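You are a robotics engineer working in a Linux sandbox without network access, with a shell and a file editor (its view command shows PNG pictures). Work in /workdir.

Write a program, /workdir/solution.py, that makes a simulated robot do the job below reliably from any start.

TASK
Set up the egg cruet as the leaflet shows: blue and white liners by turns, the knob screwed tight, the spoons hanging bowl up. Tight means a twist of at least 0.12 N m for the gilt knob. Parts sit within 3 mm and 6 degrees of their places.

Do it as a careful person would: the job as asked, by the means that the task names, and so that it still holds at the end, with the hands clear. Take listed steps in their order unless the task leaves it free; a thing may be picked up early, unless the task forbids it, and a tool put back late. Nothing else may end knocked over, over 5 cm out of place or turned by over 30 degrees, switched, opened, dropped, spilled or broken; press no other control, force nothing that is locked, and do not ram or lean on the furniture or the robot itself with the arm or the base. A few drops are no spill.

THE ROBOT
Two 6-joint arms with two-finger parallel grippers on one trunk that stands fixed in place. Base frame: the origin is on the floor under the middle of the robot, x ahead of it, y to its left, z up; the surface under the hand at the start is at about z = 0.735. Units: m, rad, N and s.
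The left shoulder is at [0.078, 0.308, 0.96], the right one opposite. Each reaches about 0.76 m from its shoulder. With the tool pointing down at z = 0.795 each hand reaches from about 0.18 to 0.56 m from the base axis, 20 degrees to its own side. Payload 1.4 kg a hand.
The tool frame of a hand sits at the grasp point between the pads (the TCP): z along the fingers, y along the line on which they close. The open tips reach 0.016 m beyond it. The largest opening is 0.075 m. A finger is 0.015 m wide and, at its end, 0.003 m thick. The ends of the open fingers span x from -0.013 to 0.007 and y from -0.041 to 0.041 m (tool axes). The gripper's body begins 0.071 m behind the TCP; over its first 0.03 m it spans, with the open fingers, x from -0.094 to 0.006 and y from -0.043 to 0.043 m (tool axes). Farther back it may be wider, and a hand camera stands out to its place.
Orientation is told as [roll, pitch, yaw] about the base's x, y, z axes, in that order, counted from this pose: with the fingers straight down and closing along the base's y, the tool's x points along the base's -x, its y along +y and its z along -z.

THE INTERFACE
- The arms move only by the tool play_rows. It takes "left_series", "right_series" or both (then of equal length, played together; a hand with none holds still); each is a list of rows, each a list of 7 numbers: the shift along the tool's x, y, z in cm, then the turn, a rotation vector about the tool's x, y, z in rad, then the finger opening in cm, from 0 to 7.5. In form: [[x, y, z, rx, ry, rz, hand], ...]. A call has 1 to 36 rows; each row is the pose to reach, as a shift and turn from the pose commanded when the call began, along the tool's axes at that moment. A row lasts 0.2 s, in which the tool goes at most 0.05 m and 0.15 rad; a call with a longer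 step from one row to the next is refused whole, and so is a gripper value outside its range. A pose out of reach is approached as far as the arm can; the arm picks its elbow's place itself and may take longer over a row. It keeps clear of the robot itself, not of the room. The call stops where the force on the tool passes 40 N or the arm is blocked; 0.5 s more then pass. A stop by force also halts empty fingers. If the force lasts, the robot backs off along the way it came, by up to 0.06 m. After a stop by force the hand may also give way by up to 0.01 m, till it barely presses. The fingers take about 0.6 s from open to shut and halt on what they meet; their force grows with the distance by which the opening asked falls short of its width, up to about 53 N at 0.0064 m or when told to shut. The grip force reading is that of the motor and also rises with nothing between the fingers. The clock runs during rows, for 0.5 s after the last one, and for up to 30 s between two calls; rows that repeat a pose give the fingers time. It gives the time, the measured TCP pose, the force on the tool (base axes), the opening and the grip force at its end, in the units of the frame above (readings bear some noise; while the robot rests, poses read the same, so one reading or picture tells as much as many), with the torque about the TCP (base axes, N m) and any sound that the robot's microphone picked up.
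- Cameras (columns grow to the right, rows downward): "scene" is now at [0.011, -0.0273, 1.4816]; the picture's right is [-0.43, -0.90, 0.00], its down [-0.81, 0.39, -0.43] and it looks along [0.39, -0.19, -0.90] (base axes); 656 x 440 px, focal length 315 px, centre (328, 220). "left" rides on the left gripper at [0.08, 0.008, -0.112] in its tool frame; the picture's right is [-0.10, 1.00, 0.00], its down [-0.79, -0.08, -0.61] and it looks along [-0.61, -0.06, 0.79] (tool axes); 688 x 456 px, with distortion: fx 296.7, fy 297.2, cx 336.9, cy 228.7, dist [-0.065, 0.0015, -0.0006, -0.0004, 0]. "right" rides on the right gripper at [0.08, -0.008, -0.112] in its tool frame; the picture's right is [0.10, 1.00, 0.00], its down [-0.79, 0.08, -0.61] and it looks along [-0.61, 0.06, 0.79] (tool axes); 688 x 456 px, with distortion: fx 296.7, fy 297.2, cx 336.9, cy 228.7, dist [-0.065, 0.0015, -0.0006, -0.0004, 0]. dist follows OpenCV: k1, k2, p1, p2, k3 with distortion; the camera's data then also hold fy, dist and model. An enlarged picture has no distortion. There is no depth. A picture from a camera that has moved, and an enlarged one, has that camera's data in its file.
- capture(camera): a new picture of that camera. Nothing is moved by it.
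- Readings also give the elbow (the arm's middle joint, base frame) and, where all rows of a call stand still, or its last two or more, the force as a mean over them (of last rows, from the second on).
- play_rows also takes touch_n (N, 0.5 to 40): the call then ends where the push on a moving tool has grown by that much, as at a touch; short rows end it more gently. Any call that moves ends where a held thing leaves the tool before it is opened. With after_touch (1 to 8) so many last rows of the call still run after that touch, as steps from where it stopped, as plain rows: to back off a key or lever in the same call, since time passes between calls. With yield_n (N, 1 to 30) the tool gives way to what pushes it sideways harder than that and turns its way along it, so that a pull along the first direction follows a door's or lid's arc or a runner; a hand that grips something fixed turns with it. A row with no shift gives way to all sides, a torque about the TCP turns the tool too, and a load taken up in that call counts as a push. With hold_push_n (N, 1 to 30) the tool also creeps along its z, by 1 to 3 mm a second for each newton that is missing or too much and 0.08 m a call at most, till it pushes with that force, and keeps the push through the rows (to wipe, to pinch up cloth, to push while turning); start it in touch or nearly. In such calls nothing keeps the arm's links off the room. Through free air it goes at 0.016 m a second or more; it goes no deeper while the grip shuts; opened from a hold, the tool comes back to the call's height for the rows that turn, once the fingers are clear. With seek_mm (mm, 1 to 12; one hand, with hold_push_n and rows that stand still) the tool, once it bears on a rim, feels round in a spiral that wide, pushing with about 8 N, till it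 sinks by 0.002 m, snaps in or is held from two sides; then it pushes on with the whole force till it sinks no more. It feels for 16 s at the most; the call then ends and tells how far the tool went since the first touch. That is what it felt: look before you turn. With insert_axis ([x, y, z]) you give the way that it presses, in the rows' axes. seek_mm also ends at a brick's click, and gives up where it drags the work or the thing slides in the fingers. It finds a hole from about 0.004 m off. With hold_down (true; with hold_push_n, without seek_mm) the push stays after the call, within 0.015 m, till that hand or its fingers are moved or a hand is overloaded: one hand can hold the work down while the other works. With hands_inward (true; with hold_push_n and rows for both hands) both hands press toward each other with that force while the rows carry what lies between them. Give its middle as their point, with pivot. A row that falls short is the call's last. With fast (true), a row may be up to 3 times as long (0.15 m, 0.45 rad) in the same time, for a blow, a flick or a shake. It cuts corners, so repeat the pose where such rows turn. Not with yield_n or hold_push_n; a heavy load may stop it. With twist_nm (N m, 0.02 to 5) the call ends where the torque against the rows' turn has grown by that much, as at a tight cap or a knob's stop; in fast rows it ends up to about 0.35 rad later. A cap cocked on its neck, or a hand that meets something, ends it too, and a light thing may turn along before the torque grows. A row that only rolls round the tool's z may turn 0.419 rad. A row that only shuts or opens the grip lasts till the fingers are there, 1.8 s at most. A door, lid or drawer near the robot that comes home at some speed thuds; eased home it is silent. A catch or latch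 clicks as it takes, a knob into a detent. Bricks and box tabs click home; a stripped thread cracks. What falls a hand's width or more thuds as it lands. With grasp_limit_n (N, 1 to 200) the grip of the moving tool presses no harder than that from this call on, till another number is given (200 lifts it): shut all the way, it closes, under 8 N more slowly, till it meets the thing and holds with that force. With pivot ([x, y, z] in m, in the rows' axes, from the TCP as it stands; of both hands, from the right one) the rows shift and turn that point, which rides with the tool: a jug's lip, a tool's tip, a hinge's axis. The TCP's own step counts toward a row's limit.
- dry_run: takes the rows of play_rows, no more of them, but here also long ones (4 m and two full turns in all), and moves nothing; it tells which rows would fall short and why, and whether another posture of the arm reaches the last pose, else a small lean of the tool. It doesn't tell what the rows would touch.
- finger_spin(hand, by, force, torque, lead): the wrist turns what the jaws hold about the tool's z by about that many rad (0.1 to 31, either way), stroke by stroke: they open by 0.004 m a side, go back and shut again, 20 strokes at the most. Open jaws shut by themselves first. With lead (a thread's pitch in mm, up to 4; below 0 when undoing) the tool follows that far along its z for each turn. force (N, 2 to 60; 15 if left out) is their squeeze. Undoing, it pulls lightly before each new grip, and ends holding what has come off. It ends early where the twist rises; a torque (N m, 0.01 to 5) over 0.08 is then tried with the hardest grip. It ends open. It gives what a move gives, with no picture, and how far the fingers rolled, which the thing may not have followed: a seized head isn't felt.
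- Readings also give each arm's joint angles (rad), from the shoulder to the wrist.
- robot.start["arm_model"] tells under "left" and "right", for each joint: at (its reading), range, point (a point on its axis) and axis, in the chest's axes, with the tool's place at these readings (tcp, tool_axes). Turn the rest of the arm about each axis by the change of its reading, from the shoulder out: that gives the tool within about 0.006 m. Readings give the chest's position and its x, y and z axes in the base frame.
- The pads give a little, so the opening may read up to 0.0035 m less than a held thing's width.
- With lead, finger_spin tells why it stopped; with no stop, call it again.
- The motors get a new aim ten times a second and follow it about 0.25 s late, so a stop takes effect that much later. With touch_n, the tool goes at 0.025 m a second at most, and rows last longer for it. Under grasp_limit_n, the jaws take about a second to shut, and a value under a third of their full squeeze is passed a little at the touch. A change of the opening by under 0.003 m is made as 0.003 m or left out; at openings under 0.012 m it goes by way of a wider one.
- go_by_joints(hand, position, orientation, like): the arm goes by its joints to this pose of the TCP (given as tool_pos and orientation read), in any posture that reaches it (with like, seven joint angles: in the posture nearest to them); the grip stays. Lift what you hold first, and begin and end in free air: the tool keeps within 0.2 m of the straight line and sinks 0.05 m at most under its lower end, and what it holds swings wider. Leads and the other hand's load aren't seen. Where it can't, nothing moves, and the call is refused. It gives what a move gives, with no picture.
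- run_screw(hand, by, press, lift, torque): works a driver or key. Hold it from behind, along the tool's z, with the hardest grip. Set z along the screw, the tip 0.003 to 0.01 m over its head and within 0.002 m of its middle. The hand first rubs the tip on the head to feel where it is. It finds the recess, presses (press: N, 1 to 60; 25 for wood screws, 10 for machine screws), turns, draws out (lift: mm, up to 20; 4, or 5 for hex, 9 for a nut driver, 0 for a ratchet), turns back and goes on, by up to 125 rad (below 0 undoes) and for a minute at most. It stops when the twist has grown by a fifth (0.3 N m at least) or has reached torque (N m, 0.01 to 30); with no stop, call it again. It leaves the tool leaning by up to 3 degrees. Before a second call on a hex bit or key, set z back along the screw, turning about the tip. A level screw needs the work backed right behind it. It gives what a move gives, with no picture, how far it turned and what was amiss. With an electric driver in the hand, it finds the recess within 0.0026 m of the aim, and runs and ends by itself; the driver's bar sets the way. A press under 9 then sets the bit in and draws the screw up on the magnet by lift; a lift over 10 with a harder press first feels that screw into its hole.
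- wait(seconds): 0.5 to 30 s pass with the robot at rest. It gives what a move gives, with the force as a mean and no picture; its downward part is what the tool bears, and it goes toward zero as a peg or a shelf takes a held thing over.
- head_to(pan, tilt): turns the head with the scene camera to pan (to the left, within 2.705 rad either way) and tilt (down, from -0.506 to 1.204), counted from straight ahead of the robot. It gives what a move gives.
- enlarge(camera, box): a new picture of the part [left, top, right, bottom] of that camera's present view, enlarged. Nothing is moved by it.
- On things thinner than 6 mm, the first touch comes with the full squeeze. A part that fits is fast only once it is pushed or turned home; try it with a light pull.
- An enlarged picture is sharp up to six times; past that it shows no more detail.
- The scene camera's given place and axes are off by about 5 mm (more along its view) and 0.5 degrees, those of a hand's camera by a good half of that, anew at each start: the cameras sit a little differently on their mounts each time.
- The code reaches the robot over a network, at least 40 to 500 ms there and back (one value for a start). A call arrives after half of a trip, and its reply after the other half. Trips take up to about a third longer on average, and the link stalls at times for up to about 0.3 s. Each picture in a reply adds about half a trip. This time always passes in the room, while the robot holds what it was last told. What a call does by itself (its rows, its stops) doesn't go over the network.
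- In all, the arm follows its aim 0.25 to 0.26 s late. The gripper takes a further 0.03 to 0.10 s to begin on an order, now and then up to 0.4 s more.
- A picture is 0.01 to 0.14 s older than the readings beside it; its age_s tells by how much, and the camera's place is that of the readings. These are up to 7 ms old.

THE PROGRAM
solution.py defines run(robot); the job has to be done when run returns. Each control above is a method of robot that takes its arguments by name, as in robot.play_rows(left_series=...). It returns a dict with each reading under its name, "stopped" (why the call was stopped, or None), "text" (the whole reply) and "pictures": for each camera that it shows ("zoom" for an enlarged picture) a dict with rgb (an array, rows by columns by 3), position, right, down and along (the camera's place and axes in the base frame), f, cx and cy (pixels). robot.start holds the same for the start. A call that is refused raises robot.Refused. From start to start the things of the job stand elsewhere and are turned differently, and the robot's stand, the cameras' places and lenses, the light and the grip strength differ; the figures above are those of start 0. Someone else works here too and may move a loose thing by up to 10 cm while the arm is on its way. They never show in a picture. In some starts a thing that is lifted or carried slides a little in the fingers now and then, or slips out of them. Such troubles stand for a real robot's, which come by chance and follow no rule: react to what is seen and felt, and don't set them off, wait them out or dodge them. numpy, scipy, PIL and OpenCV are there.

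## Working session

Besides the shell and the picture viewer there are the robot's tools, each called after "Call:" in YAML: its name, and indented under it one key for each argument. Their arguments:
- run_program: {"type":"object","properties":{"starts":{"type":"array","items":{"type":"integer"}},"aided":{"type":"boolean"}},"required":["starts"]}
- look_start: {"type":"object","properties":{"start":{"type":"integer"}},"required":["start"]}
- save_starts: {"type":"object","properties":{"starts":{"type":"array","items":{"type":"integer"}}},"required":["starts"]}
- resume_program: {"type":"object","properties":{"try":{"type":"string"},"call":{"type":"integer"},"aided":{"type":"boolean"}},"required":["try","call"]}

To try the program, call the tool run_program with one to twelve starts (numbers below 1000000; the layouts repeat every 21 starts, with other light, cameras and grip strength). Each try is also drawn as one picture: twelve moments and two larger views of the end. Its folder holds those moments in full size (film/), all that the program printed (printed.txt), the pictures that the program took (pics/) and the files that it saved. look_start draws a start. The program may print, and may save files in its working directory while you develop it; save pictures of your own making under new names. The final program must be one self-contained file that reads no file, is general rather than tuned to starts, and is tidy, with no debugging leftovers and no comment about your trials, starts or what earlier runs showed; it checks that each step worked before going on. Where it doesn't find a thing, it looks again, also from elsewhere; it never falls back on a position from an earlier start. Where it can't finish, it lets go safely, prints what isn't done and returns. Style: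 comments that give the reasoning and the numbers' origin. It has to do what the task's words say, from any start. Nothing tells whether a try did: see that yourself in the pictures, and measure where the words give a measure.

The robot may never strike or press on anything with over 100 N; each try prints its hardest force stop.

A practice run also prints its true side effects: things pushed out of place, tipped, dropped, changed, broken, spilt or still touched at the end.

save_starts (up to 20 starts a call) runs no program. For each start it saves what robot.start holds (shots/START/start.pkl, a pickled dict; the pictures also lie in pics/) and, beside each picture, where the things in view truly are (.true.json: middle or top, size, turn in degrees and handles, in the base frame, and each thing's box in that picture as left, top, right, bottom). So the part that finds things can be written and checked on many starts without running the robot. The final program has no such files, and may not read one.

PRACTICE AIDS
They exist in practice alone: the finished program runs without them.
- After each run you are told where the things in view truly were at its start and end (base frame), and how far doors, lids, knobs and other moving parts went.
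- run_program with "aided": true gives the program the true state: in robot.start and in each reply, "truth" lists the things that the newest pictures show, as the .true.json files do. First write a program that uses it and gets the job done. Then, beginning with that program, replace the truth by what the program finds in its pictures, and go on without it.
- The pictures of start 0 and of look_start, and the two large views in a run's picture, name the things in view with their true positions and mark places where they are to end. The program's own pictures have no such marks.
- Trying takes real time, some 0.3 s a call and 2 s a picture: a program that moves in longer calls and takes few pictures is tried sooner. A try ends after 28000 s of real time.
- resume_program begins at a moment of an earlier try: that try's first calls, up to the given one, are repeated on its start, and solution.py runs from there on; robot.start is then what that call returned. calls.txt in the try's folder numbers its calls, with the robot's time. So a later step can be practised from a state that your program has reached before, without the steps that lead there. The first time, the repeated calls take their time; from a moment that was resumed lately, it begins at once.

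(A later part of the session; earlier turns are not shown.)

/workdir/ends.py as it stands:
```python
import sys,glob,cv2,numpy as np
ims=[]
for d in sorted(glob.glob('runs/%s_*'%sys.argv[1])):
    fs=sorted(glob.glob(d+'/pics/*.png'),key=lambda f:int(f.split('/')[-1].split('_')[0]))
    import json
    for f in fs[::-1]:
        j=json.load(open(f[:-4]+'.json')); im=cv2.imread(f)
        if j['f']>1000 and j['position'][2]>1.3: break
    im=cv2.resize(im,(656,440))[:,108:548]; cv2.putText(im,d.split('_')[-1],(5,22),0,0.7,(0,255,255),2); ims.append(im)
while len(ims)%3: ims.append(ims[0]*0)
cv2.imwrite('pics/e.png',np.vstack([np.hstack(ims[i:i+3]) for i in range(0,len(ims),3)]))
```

Call:
run_program:
  starts: [38,39,40,42,43]

```text
start 38: the program ran to its end; ended at 2015 s after 933 calls; force stops 0; side effects: none; picture: runs/037_start38/film.png
truly, at the start (base frame, m): silver egg cup middle [0.331, 0.166, 0.764], turned 22.0 degrees; blue china liner middle [0.397, 0.179, 0.76], turned 179.0 degrees; silver egg cup middle [0.308, -0.186, 0.764], turned -60.0 degrees; white china liner middle [0.412, 0.267, 0.76], turned 179.0 degrees; silver egg cup middle [0.283, 0.239, 0.764], turned 146.0 degrees; blue china liner middle [0.398, 0.356, 0.76], turned 46.0 degrees; silver egg cup middle [0.221, -0.205, 0.76], turned 95.0 degrees; white china liner middle [0.391, -0.163, 0.76], turned 50.0 degrees; silver egg cup middle [0.259, 0.316, 0.764], turned -145.0 degrees; blue china liner middle [0.375, -0.255, 0.76], turned -90.0 degrees; silver egg cup middle [0.285, -0.337, 0.764], turned -90.0 degrees; white china liner middle [0.375, -0.337, 0.76], turned -90.0 degrees; spoon ring middle [0.553, -0.297, 0.752], turned 83.0 degrees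; egg spoon middle [0.499, 0.107, 0.798], turned -90.0 degrees; egg spoon middle [0.499, 0.157, 0.798], turned -90.0 degrees; egg spoon middle [0.499, 0.207, 0.798], turned -90.0 degrees
truly, at the end (base frame, m): silver egg cup middle [0.303, -0.042, 0.78], turned -143.0 degrees; blue china liner middle [0.303, 0.036, 0.8], turned 118.0 degrees; silver egg cup middle [0.438, 0.035, 0.78], turned -80.0 degrees; white china liner middle [0.371, 0.074, 0.8], turned -93.0 degrees; silver egg cup middle [0.303, 0.035, 0.78], turned 55.0 degrees; blue china liner middle [0.438, 0.034, 0.8], turned -15.0 degrees; silver egg cup middle [0.368, -0.082, 0.78], turned 64.0 degrees; white china liner middle [0.303, -0.042, 0.8], turned -102.0 degrees; silver egg cup middle [0.371, 0.073, 0.78], turned -162.0 degrees; blue china liner middle [0.368, -0.082, 0.8], turned -46.0 degrees; silver egg cup middle [0.436, -0.044, 0.78], turned -46.0 degrees; white china liner middle [0.436, -0.045, 0.8], turned -91.0 degrees; spoon ring middle [0.37, -0.004, 0.852], turned 151.0 degrees; egg spoon middle [0.391, -0.038, 0.832], turned 30.0 degrees; egg spoon middle [0.331, -0.006, 0.832], turned -90.0 degrees; egg spoon middle [0.35, -0.04, 0.832], turned -29.0 degrees
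Trying again: a spoon is turned otherwise than was thought.
Trying again: a spoon is turned otherwise than was thought.
The cruet is set up.

start 39: the program ran to its end; ended at 1695 s after 883 calls; force stops 0; side effects: none; picture: runs/037_start39/film.png
truly, at the start (base frame, m): silver egg cup middle [0.262, 0.16, 0.764], turned 75.0 degrees; blue china liner middle [0.417, 0.164, 0.76], turned 110.0 degrees; silver egg cup middle [0.524, -0.067, 0.764], turned 162.0 degrees; white china liner middle [0.358, 0.266, 0.76], turned -129.0 degrees; silver egg cup middle [0.273, 0.24, 0.764], turned -21.0 degrees; blue china liner middle [0.407, 0.377, 0.76], turned 9.0 degrees; silver egg cup middle [0.307, -0.265, 0.764], turned 36.0 degrees; white china liner middle [0.391, -0.159, 0.76], turned -2.0 degrees; silver egg cup middle [0.326, 0.362, 0.764], turned 83.0 degrees; blue china liner middle [0.375, -0.255, 0.76], turned -90.0 degrees; silver egg cup middle [0.452, -0.165, 0.764], turned 174.0 degrees; white china liner middle [0.375, -0.318, 0.76], turned -170.0 degrees; spoon ring middle [0.558, -0.237, 0.752], turned 95.0 degrees; egg spoon middle [0.499, 0.107, 0.798], turned -90.0 degrees; egg spoon middle [0.499, 0.157, 0.798], turned -90.0 degrees; egg spoon middle [0.499, 0.207, 0.798], turned -90.0 degrees
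truly, at the end (base frame, m): silver egg cup middle [0.303, -0.042, 0.78], turned -45.0 degrees; blue china liner middle [0.438, 0.035, 0.8], turned -176.0 degrees; silver egg cup middle [0.437, 0.035, 0.78], turned -153.0 degrees; white china liner middle [0.371, 0.074, 0.8], turned 141.0 degrees; silver egg cup middle [0.303, 0.036, 0.78], turned 144.0 degrees; blue china liner middle [0.304, 0.036, 0.8], turned -112.0 degrees; silver egg cup middle [0.37, -0.082, 0.78], turned 7.0 degrees; white china liner middle [0.438, -0.043, 0.8], turned 44.0 degrees; silver egg cup middle [0.37, 0.074, 0.78], turned 103.0 degrees; blue china liner middle [0.37, -0.082, 0.8], turned -166.0 degrees; silver egg cup middle [0.437, -0.043, 0.78], turned 144.0 degrees; white china liner middle [0.302, -0.043, 0.8], turned -154.0 degrees; spoon ring middle [0.37, -0.003, 0.852], turned 151.0 degrees; egg spoon middle [0.39, -0.037, 0.832], turned 31.0 degrees; egg spoon middle [0.33, -0.005, 0.832], turned -89.0 degrees; egg spoon middle [0.351, -0.04, 0.832], turned -29.0 degrees
Trying again: the cup is not where it was.
The cruet is set up.

start 40: the program ran to its end; ended at 2041 s after 902 calls; force stops 0; side effects: none; picture: runs/037_start40/film.png
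truly, at the start (base frame, m): silver egg cup middle [0.3, 0.159, 0.764], turned -115.0 degrees; blue china liner middle [0.464, 0.14, 0.76], turned 73.0 degrees; silver egg cup middle [0.305, -0.193, 0.764], turned 165.0 degrees; white china liner middle [0.363, 0.235, 0.76], turned -17.0 degrees; silver egg cup middle [0.622, 0.372, 0.761], turned 43.0 degrees; blue china liner middle [0.497, 0.282, 0.76], turned 139.0 degrees; silver egg cup middle [0.364, -0.265, 0.764], turned -10.0 degrees; white china liner middle [0.425, -0.173, 0.76], turned -90.0 degrees; silver egg cup middle [0.501, 0.351, 0.764], turned -105.0 degrees; blue china liner middle [0.442, -0.268, 0.76], turned -105.0 degrees; silver egg cup middle [0.335, -0.337, 0.764], turned -90.0 degrees; white china liner middle [0.425, -0.337, 0.76], turned -90.0 degrees; spoon ring middle [0.624, -0.14, 0.751], turned 6.0 degrees; egg spoon middle [0.549, 0.107, 0.798], turned -90.0 degrees; egg spoon middle [0.549, 0.157, 0.798], turned -90.0 degrees; egg spoon middle [0.549, 0.207, 0.798], turned -90.0 degrees
truly, at the end (base frame, m): silver egg cup middle [0.423, 0.075, 0.78], turned -28.0 degrees; blue china liner middle [0.354, 0.037, 0.8], turned -3.0 degrees; silver egg cup middle [0.422, -0.081, 0.78], turned 74.0 degrees; white china liner middle [0.423, 0.075, 0.8], turned -94.0 degrees; silver egg cup middle [0.355, 0.037, 0.78], turned -63.0 degrees; blue china liner middle [0.49, 0.036, 0.8], turned 77.0 degrees; silver egg cup middle [0.489, -0.042, 0.78], turned -12.0 degrees; white china liner middle [0.353, -0.042, 0.8], turned -104.0 degrees; silver egg cup middle [0.49, 0.036, 0.78], turned -166.0 degrees; blue china liner middle [0.422, -0.081, 0.8], turned -76.0 degrees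; silver egg cup middle [0.354, -0.042, 0.78], turned -74.0 degrees; white china liner middle [0.49, -0.042, 0.8], turned -60.0 degrees; spoon ring middle [0.422, -0.003, 0.852], turned 29.0 degrees; egg spoon middle [0.401, -0.038, 0.832], turned -31.0 degrees; egg spoon middle [0.441, -0.037, 0.832], turned 29.0 degrees; egg spoon middle [0.463, -0.003, 0.832], turned 90.0 degrees
Trying again: the cup does not sit as it should.
Trying again: the white liner is not where it was.
The cruet is set up.

start 42: the program ran to its end; ended at 1790 s after 923 calls; force stops 0; side effects: none; picture: runs/037_start42/film.png
truly, at the start (base frame, m): silver egg cup middle [0.579, 0.005, 0.756], turned 98.0 degrees; blue china liner middle [0.391, -0.053, 0.76], turned -50.0 degrees; silver egg cup middle [0.221, -0.368, 0.76], turned 91.0 degrees; white china liner middle [0.439, 0.046, 0.76], turned 31.0 degrees; silver egg cup middle [0.292, 0.008, 0.764], turned 151.0 degrees; blue china liner middle [0.413, 0.122, 0.76], turned -49.0 degrees; silver egg cup middle [0.316, -0.451, 0.764], turned 89.0 degrees; white china liner middle [0.31, -0.351, 0.76], turned -82.0 degrees; silver egg cup middle [0.277, 0.1, 0.764], turned -38.0 degrees; blue china liner middle [0.38, -0.465, 0.76], turned -89.0 degrees; silver egg cup middle [0.25, -0.496, 0.764], turned -165.0 degrees; white china liner middle [0.375, -0.537, 0.76], turned -90.0 degrees; spoon ring middle [0.516, -0.397, 0.752], turned -136.0 degrees; egg spoon middle [0.499, -0.093, 0.798], turned -90.0 degrees; egg spoon middle [0.499, -0.043, 0.798], turned -90.0 degrees; egg spoon middle [0.499, 0.007, 0.798], turned -90.0 degrees
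truly, at the end (base frame, m): silver egg cup middle [0.371, -0.125, 0.78], turned 40.0 degrees; blue china liner middle [0.438, -0.165, 0.8], turned -155.0 degrees; silver egg cup middle [0.302, -0.241, 0.78], turned -14.0 degrees; white china liner middle [0.371, -0.126, 0.8], turned -30.0 degrees; silver egg cup middle [0.303, -0.163, 0.78], turned -119.0 degrees; blue china liner middle [0.303, -0.162, 0.8], turned -19.0 degrees; white china liner middle [0.302, -0.241, 0.8], turned 39.0 degrees; silver egg cup middle [0.438, -0.166, 0.78], turned -83.0 degrees; blue china liner middle [0.369, -0.28, 0.8], turned -60.0 degrees; silver egg cup middle [0.369, -0.281, 0.78], turned 150.0 degrees; white china liner middle [0.437, -0.243, 0.8], turned -61.0 degrees; spoon ring middle [0.37, -0.203, 0.852], turned -89.0 degrees; egg spoon middle [0.411, -0.202, 0.832], turned 89.0 degrees; egg spoon middle [0.391, -0.237, 0.832], turned 29.0 degrees; egg spoon middle [0.35, -0.237, 0.832], turned -31.0 degrees; egg spoon middle [0.39, -0.169, 0.832], turned 149.0 degrees
Trying again: the spoon does not sit as it should.
The cruet is set up.

start 43: the program ran to its end; ended at 2083 s after 965 calls; force stops 0; side effects: none; picture: runs/037_start43/film.png
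truly, at the start (base frame, m): silver egg cup middle [0.499, 0.264, 0.764], turned 17.0 degrees; blue china liner middle [0.455, 0.177, 0.76], turned 12.0 degrees; silver egg cup middle [0.316, -0.187, 0.764], turned 43.0 degrees; white china liner middle [0.425, 0.249, 0.76], turned -90.0 degrees; silver egg cup middle [0.603, 0.118, 0.764], turned -69.0 degrees; blue china liner middle [0.357, 0.391, 0.76], turned 97.0 degrees; silver egg cup middle [0.641, -0.045, 0.756], turned 52.0 degrees; white china liner middle [0.425, -0.173, 0.76], turned -90.0 degrees; silver egg cup middle [0.349, 0.267, 0.764], turned -25.0 degrees; blue china liner middle [0.379, -0.266, 0.76], turned 120.0 degrees; silver egg cup middle [0.269, -0.264, 0.76], turned 1.0 degrees; white china liner middle [0.463, -0.311, 0.76], turned -6.0 degrees; spoon ring middle [0.535, -0.213, 0.752], turned -90.0 degrees; egg spoon middle [0.549, 0.107, 0.798], turned -90.0 degrees; egg spoon middle [0.549, 0.157, 0.798], turned -90.0 degrees; egg spoon middle [0.549, 0.207, 0.798], turned -90.0 degrees
truly, at the end (base frame, m): silver egg cup middle [0.351, 0.036, 0.78], turned -29.0 degrees; blue china liner middle [0.487, 0.035, 0.8], turned 87.0 degrees; silver egg cup middle [0.42, -0.082, 0.78], turned -47.0 degrees; white china liner middle [0.419, 0.074, 0.8], turned -30.0 degrees; silver egg cup middle [0.488, 0.036, 0.78], turned -70.0 degrees; blue china liner middle [0.352, 0.035, 0.8], turned 52.0 degrees; silver egg cup middle [0.487, -0.043, 0.78], turned 127.0 degrees; white china liner middle [0.353, -0.043, 0.8], turned -30.0 degrees; silver egg cup middle [0.419, 0.075, 0.78], turned 30.0 degrees; blue china liner middle [0.421, -0.082, 0.8], turned 135.0 degrees; silver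 egg cup middle [0.352, -0.043, 0.78], turned 151.0 degrees; white china liner middle [0.487, -0.043, 0.8], turned -6.0 degrees; spoon ring middle [0.42, -0.003, 0.852], turned -32.0 degrees; egg spoon middle [0.381, -0.003, 0.832], turned -91.0 degrees; egg spoon middle [0.399, -0.038, 0.832], turned -32.0 degrees; egg spoon middle [0.439, -0.038, 0.832], turned 31.0 degrees
Trying again: the cup has slipped out of the fingers.
The cruet is set up.
```

Call:
run_program:
  starts: [44,47,48,56]

```text
start 44: the program ran to its end; ended at 2211 s after 940 calls; force stops 0; side effects: none; picture: runs/038_start44/film.png
truly, at the start (base frame, m): silver egg cup middle [0.335, 0.017, 0.764], turned -90.0 degrees; blue china liner middle [0.491, 0.006, 0.76], turned 106.0 degrees; silver egg cup middle [0.644, -0.242, 0.756], turned -23.0 degrees; white china liner middle [0.498, 0.109, 0.76], turned 8.0 degrees; silver egg cup middle [0.356, 0.134, 0.764], turned 100.0 degrees; blue china liner middle [0.384, 0.23, 0.76], turned 19.0 degrees; silver egg cup middle [0.333, -0.325, 0.764], turned 83.0 degrees; white china liner middle [0.396, -0.323, 0.76], turned -91.0 degrees; silver egg cup middle [0.408, -0.003, 0.764], turned -58.0 degrees; blue china liner middle [0.404, -0.387, 0.76], turned 21.0 degrees; silver egg cup middle [0.335, -0.487, 0.764], turned -90.0 degrees; white china liner middle [0.425, -0.487, 0.76], turned -90.0 degrees; spoon ring middle [0.535, -0.363, 0.752], turned -90.0 degrees; egg spoon middle [0.549, -0.043, 0.798], turned -90.0 degrees; egg spoon middle [0.549, 0.007, 0.798], turned -90.0 degrees; egg spoon middle [0.549, 0.057, 0.798], turned -90.0 degrees
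truly, at the end (base frame, m): silver egg cup middle [0.353, -0.114, 0.78], turned -136.0 degrees; blue china liner middle [0.486, -0.114, 0.8], turned 106.0 degrees; silver egg cup middle [0.486, -0.193, 0.78], turned 98.0 degrees; white china liner middle [0.42, -0.077, 0.8], turned -51.0 degrees; silver egg cup middle [0.486, -0.115, 0.78], turned 56.0 degrees; blue china liner middle [0.353, -0.114, 0.8], turned 3.0 degrees; silver egg cup middle [0.419, -0.232, 0.78], turned 38.0 degrees; white china liner middle [0.352, -0.193, 0.8], turned -16.0 degrees; silver egg cup middle [0.42, -0.076, 0.78], turned -103.0 degrees; blue china liner middle [0.419, -0.232, 0.8], turned 20.0 degrees; silver egg cup middle [0.351, -0.193, 0.78], turned -15.0 degrees; white china liner middle [0.487, -0.193, 0.8], turned -45.0 degrees; spoon ring middle [0.419, -0.154, 0.852], turned -28.0 degrees; egg spoon middle [0.459, -0.152, 0.832], turned 89.0 degrees; egg spoon middle [0.441, -0.188, 0.832], turned 32.0 degrees; egg spoon middle [0.438, -0.12, 0.832], turned 150.0 degrees
Trying again: the cup is not where it was.
The cruet is set up.

start 47: the program ran to its end; ended at 1971 s after 896 calls; force stops 0; side effects: none; picture: runs/038_start47/film.png
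truly, at the start (base frame, m): silver egg cup middle [0.306, 0.206, 0.764], turned 75.0 degrees; blue china liner middle [0.495, -0.007, 0.76], turned 41.0 degrees; silver egg cup middle [0.511, -0.388, 0.764], turned 160.0 degrees; white china liner middle [0.414, 0.088, 0.76], turned -72.0 degrees; silver egg cup middle [0.399, 0.156, 0.764], turned 173.0 degrees; blue china liner middle [0.477, 0.17, 0.76], turned 34.0 degrees; silver egg cup middle [0.363, -0.453, 0.764], turned 160.0 degrees; white china liner middle [0.415, -0.297, 0.76], turned 96.0 degrees; silver egg cup middle [0.492, 0.082, 0.764], turned -26.0 degrees; blue china liner middle [0.434, -0.374, 0.76], turned -122.0 degrees; silver egg cup middle [0.64, -0.419, 0.756], turned 10.0 degrees; white china liner middle [0.479, -0.48, 0.76], turned 19.0 degrees; spoon ring middle [0.608, -0.259, 0.752], turned -68.0 degrees; egg spoon middle [0.549, -0.043, 0.798], turned -90.0 degrees; egg spoon middle [0.549, 0.007, 0.798], turned -90.0 degrees; egg spoon middle [0.549, 0.057, 0.798], turned -90.0 degrees
truly, at the end (base frame, m): silver egg cup middle [0.487, -0.114, 0.78], turned 14.0 degrees; blue china liner middle [0.486, -0.115, 0.8], turned 41.0 degrees; silver egg cup middle [0.486, -0.193, 0.78], turned -170.0 degrees; white china liner middle [0.42, -0.075, 0.8], turned -57.0 degrees; silver egg cup middle [0.353, -0.114, 0.78], turned 158.0 degrees; blue china liner middle [0.353, -0.114, 0.8], turned 4.0 degrees; silver egg cup middle [0.419, -0.232, 0.78], turned 130.0 degrees; white china liner middle [0.486, -0.193, 0.8], turned 156.0 degrees; silver egg cup middle [0.42, -0.076, 0.78], turned -116.0 degrees; blue china liner middle [0.418, -0.232, 0.8], turned -122.0 degrees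; silver egg cup middle [0.352, -0.192, 0.78], turned 55.0 degrees; white china liner middle [0.352, -0.191, 0.8], turned 64.0 degrees; spoon ring middle [0.419, -0.153, 0.852], turned -88.0 degrees; egg spoon middle [0.439, -0.187, 0.832], turned 31.0 degrees; egg spoon middle [0.458, -0.153, 0.832], turned 91.0 degrees; egg spoon middle [0.439, -0.119, 0.832], turned 150.0 degrees
The cruet is set up.

start 48: the program ran to its end; ended at 1898 s after 938 calls; force stops 0; side effects: none; picture: runs/038_start48/film.png
truly, at the start (base frame, m): silver egg cup middle [0.437, 0.245, 0.764], turned 168.0 degrees; blue china liner middle [0.385, 0.139, 0.76], turned 169.0 degrees; silver egg cup middle [0.45, -0.239, 0.764], turned 127.0 degrees; white china liner middle [0.35, 0.218, 0.76], turned -91.0 degrees; silver egg cup middle [0.285, 0.199, 0.764], turned -90.0 degrees; blue china liner middle [0.446, 0.319, 0.76], turned -44.0 degrees; silver egg cup middle [0.257, -0.312, 0.764], turned 135.0 degrees; white china liner middle [0.353, -0.203, 0.76], turned 135.0 degrees; silver egg cup middle [0.3, 0.306, 0.764], turned -33.0 degrees; blue china liner middle [0.375, -0.305, 0.76], turned -90.0 degrees; silver egg cup middle [0.258, -0.385, 0.764], turned 79.0 degrees; white china liner middle [0.375, -0.387, 0.76], turned -90.0 degrees; spoon ring middle [0.553, -0.355, 0.752], turned 159.0 degrees; egg spoon middle [0.499, 0.057, 0.798], turned -90.0 degrees; egg spoon middle [0.499, 0.107, 0.798], turned -90.0 degrees; egg spoon middle [0.499, 0.157, 0.798], turned -90.0 degrees
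truly, at the end (base frame, m): silver egg cup middle [0.303, -0.014, 0.78], turned 108.0 degrees; blue china liner middle [0.304, -0.015, 0.8], turned 153.0 degrees; silver egg cup middle [0.438, -0.015, 0.78], turned 91.0 degrees; white china liner middle [0.37, 0.024, 0.8], turned -46.0 degrees; silver egg cup middle [0.303, -0.091, 0.78], turned 90.0 degrees; blue china liner middle [0.437, -0.016, 0.8], turned -120.0 degrees; silver egg cup middle [0.437, -0.093, 0.78], turned 164.0 degrees; white china liner middle [0.303, -0.092, 0.8], turned 76.0 degrees; silver egg cup middle [0.371, 0.024, 0.78], turned 11.0 degrees; blue china liner middle [0.37, -0.13, 0.8], turned -120.0 degrees; silver egg cup middle [0.37, -0.131, 0.78], turned 92.0 degrees; white china liner middle [0.438, -0.092, 0.8], turned -75.0 degrees; spoon ring middle [0.37, -0.054, 0.852], turned -150.0 degrees; egg spoon middle [0.39, -0.088, 0.832], turned 29.0 degrees; egg spoon middle [0.349, -0.02, 0.832], turned -150.0 degrees; egg spoon middle [0.351, -0.088, 0.832], turned -31.0 degrees
Trying again: the cup has slipped out of the fingers.
The cruet is set up.

start 56: the program ran to its end; ended at 2078 s after 949 calls; force stops 0; side effects: none; picture: runs/038_start56/film.png
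truly, at the start (base frame, m): silver egg cup middle [0.385, 0.067, 0.764], turned -90.0 degrees; blue china liner middle [0.519, 0.094, 0.76], turned -52.0 degrees; silver egg cup middle [0.385, -0.273, 0.764], turned -90.0 degrees; white china liner middle [0.438, 0.161, 0.76], turned -131.0 degrees; silver egg cup middle [0.369, 0.128, 0.764], turned -93.0 degrees; blue china liner middle [0.552, 0.202, 0.76], turned -72.0 degrees; silver egg cup middle [0.385, -0.355, 0.764], turned -90.0 degrees; white china liner middle [0.52, -0.268, 0.76], turned 171.0 degrees; silver egg cup middle [0.372, 0.285, 0.764], turned -71.0 degrees; blue china liner middle [0.486, -0.35, 0.76], turned -60.0 degrees; silver egg cup middle [0.322, -0.437, 0.756], turned -107.0 degrees; white china liner middle [0.513, -0.422, 0.76], turned 150.0 degrees; spoon ring middle [0.623, -0.297, 0.752], turned 161.0 degrees; egg spoon middle [0.599, 0.007, 0.798], turned -90.0 degrees; egg spoon middle [0.599, 0.057, 0.798], turned -90.0 degrees; egg spoon middle [0.599, 0.107, 0.798], turned -90.0 degrees
truly, at the end (base frame, m): silver egg cup middle [0.47, -0.024, 0.78], turned -76.0 degrees; blue china liner middle [0.403, -0.063, 0.8], turned -30.0 degrees; silver egg cup middle [0.402, -0.142, 0.78], turned 135.0 degrees; white china liner middle [0.471, -0.024, 0.8], turned -102.0 degrees; silver egg cup middle [0.538, -0.064, 0.78], turned -127.0 degrees; blue china liner middle [0.539, -0.063, 0.8], turned -133.0 degrees; silver egg cup middle [0.538, -0.142, 0.78], turned -75.0 degrees; white china liner middle [0.537, -0.142, 0.8], turned -145.0 degrees; silver egg cup middle [0.403, -0.063, 0.78], turned -102.0 degrees; blue china liner middle [0.469, -0.181, 0.8], turned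 -45.0 degrees; silver egg cup middle [0.47, -0.181, 0.78], turned -120.0 degrees; white china liner middle [0.402, -0.142, 0.8], turned 180.0 degrees; spoon ring middle [0.47, -0.103, 0.852], turned -152.0 degrees; egg spoon middle [0.489, -0.138, 0.832], turned 29.0 degrees; egg spoon middle [0.451, -0.067, 0.832], turned -152.0 degrees; egg spoon middle [0.449, -0.136, 0.832], turned -31.0 degrees
Trying again: the blue liner is not where it was.
Trying again: a spoon is turned otherwise than was thought.
The cruet is set up.
```

```bash
cd /workdir && python ends.py 037 && cp pics/e.png pics/e037.png
```

```text
(no output)
```

View /workdir/pics/e037.png

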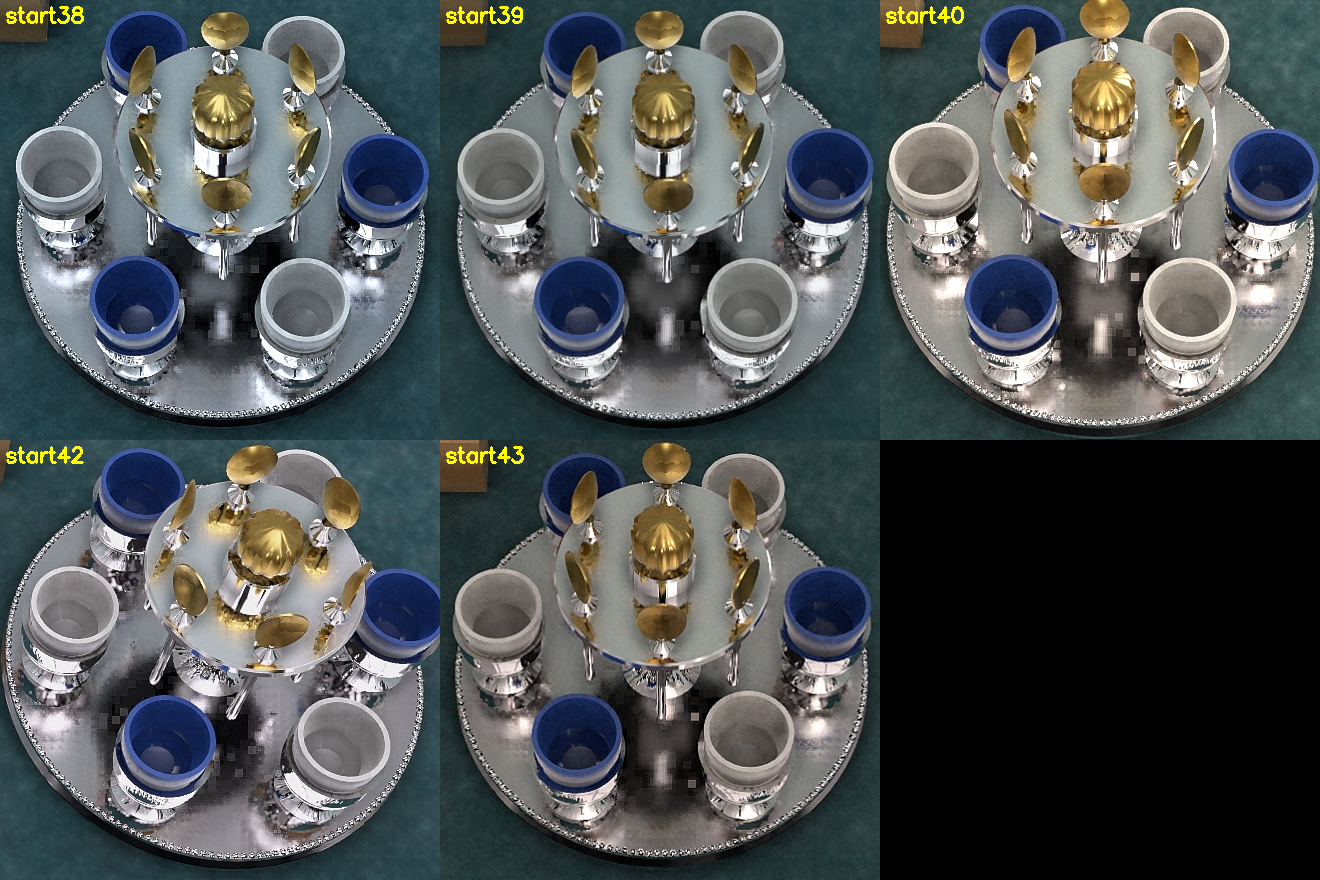

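```bash
cd /workdir && python ends.py 038 && cp pics/e.png pics/e038.png && md5sum solution.py runs/03[5-8]_*/solution.py | awk '{print $1}' | sort | uniq -c && grep -h -c "The cruet is set up" runs/03[5-8]_*/printed.txt | sort | uniq -c && echo "tries with retries: $(grep -l 'Trying again' runs/03[5-8]_*/printed.txt | wc -l)" && grep -H -v "The cruet is set up" runs/03[5-8]_*/printed.txt | sed 's#runs/03._##; s#/printed.txt##' | cut -c1-130 && grep -n -E "open\(|pickle|\.json|truth|imwrite|np\.load|import " solution.py
```

```text
     22 0e903b0cd110586d1b635ee8718b8c3a
     21 1
tries with retries: 17
start20:Trying again: the left arm has not got as far as it should.
start20:Trying again: the left arm has not got as far as it should.
start20:Trying again: a spoon is turned otherwise than was thought.
start24:Trying again: the right hand can't make out the stand.
start25:Trying again: the blue liner is not where it was.
start28:Trying again: a spoon is turned otherwise than was thought.
start28:Trying again: a spoon is turned otherwise than was thought.
start29:Trying again: the cup has slipped out of the fingers.
start29:Trying again: the white liner is not where it was.
start31:Trying again: the cup is not where it was.
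start33:Trying again: the right hand was stopped on its way (stopped in row 18 (left hand): the arm was blocked (arm near the othe
start34:Trying again: the cup is not where it was.
start34:Trying again: the cup is not where it was.
start37:Trying again: the spoon does not sit as it should.
start37:Trying again: the right hand can't make out the stand.
start37:Trying again: the right hand can't make out the stand.
start38:Trying again: a spoon is turned otherwise than was thought.
start38:Trying again: a spoon is turned otherwise than was thought.
start39:Trying again: the cup is not where it was.
start40:Trying again: the cup does not sit as it should.
start40:Trying again: the white liner is not where it was.
start42:Trying again: the spoon does not sit as it should.
start43:Trying again: the cup has slipped out of the fingers.
start44:Trying again: the cup is not where it was.
start48:Trying again: the cup has slipped out of the fingers.
start56:Trying again: the blue liner is not where it was.
start56:Trying again: a spoon is turned otherwise than was thought.
13:from collections import Counter, namedtuple
14:from contextlib import suppress
15:from copy import copy
16:from functools import cache, cached_property
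17:from itertools import product
19:import cv2
20:import numpy as np
21:from scipy.linalg import eigvalsh
22:from scipy.ndimage import maximum_filter
23:from scipy.optimize import least_squares, linear_sum_assignment
24:from scipy.spatial import ConvexHull, cKDTree
25:from scipy.spatial.transform import Rotation
```

View /workdir/pics/e038.png

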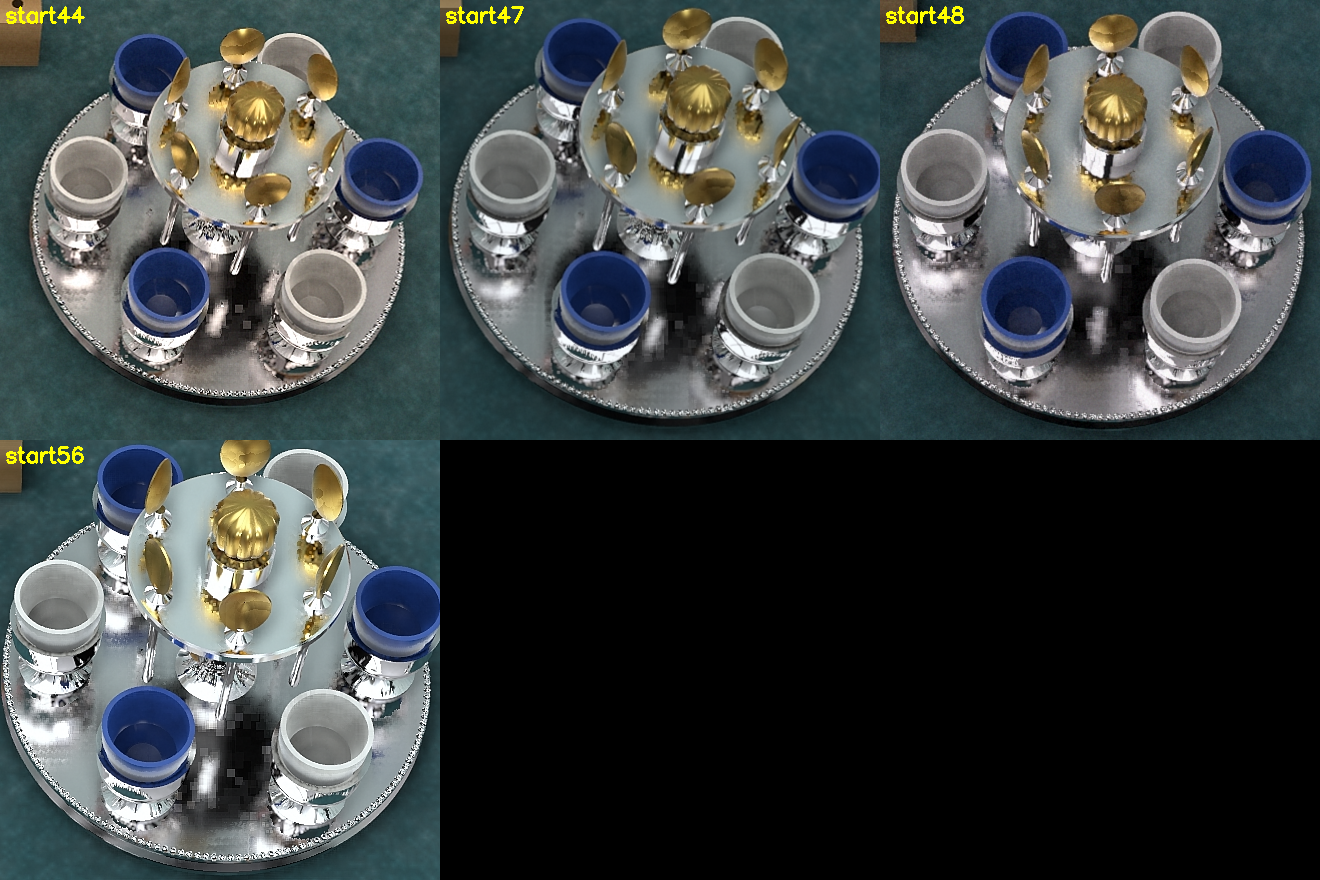

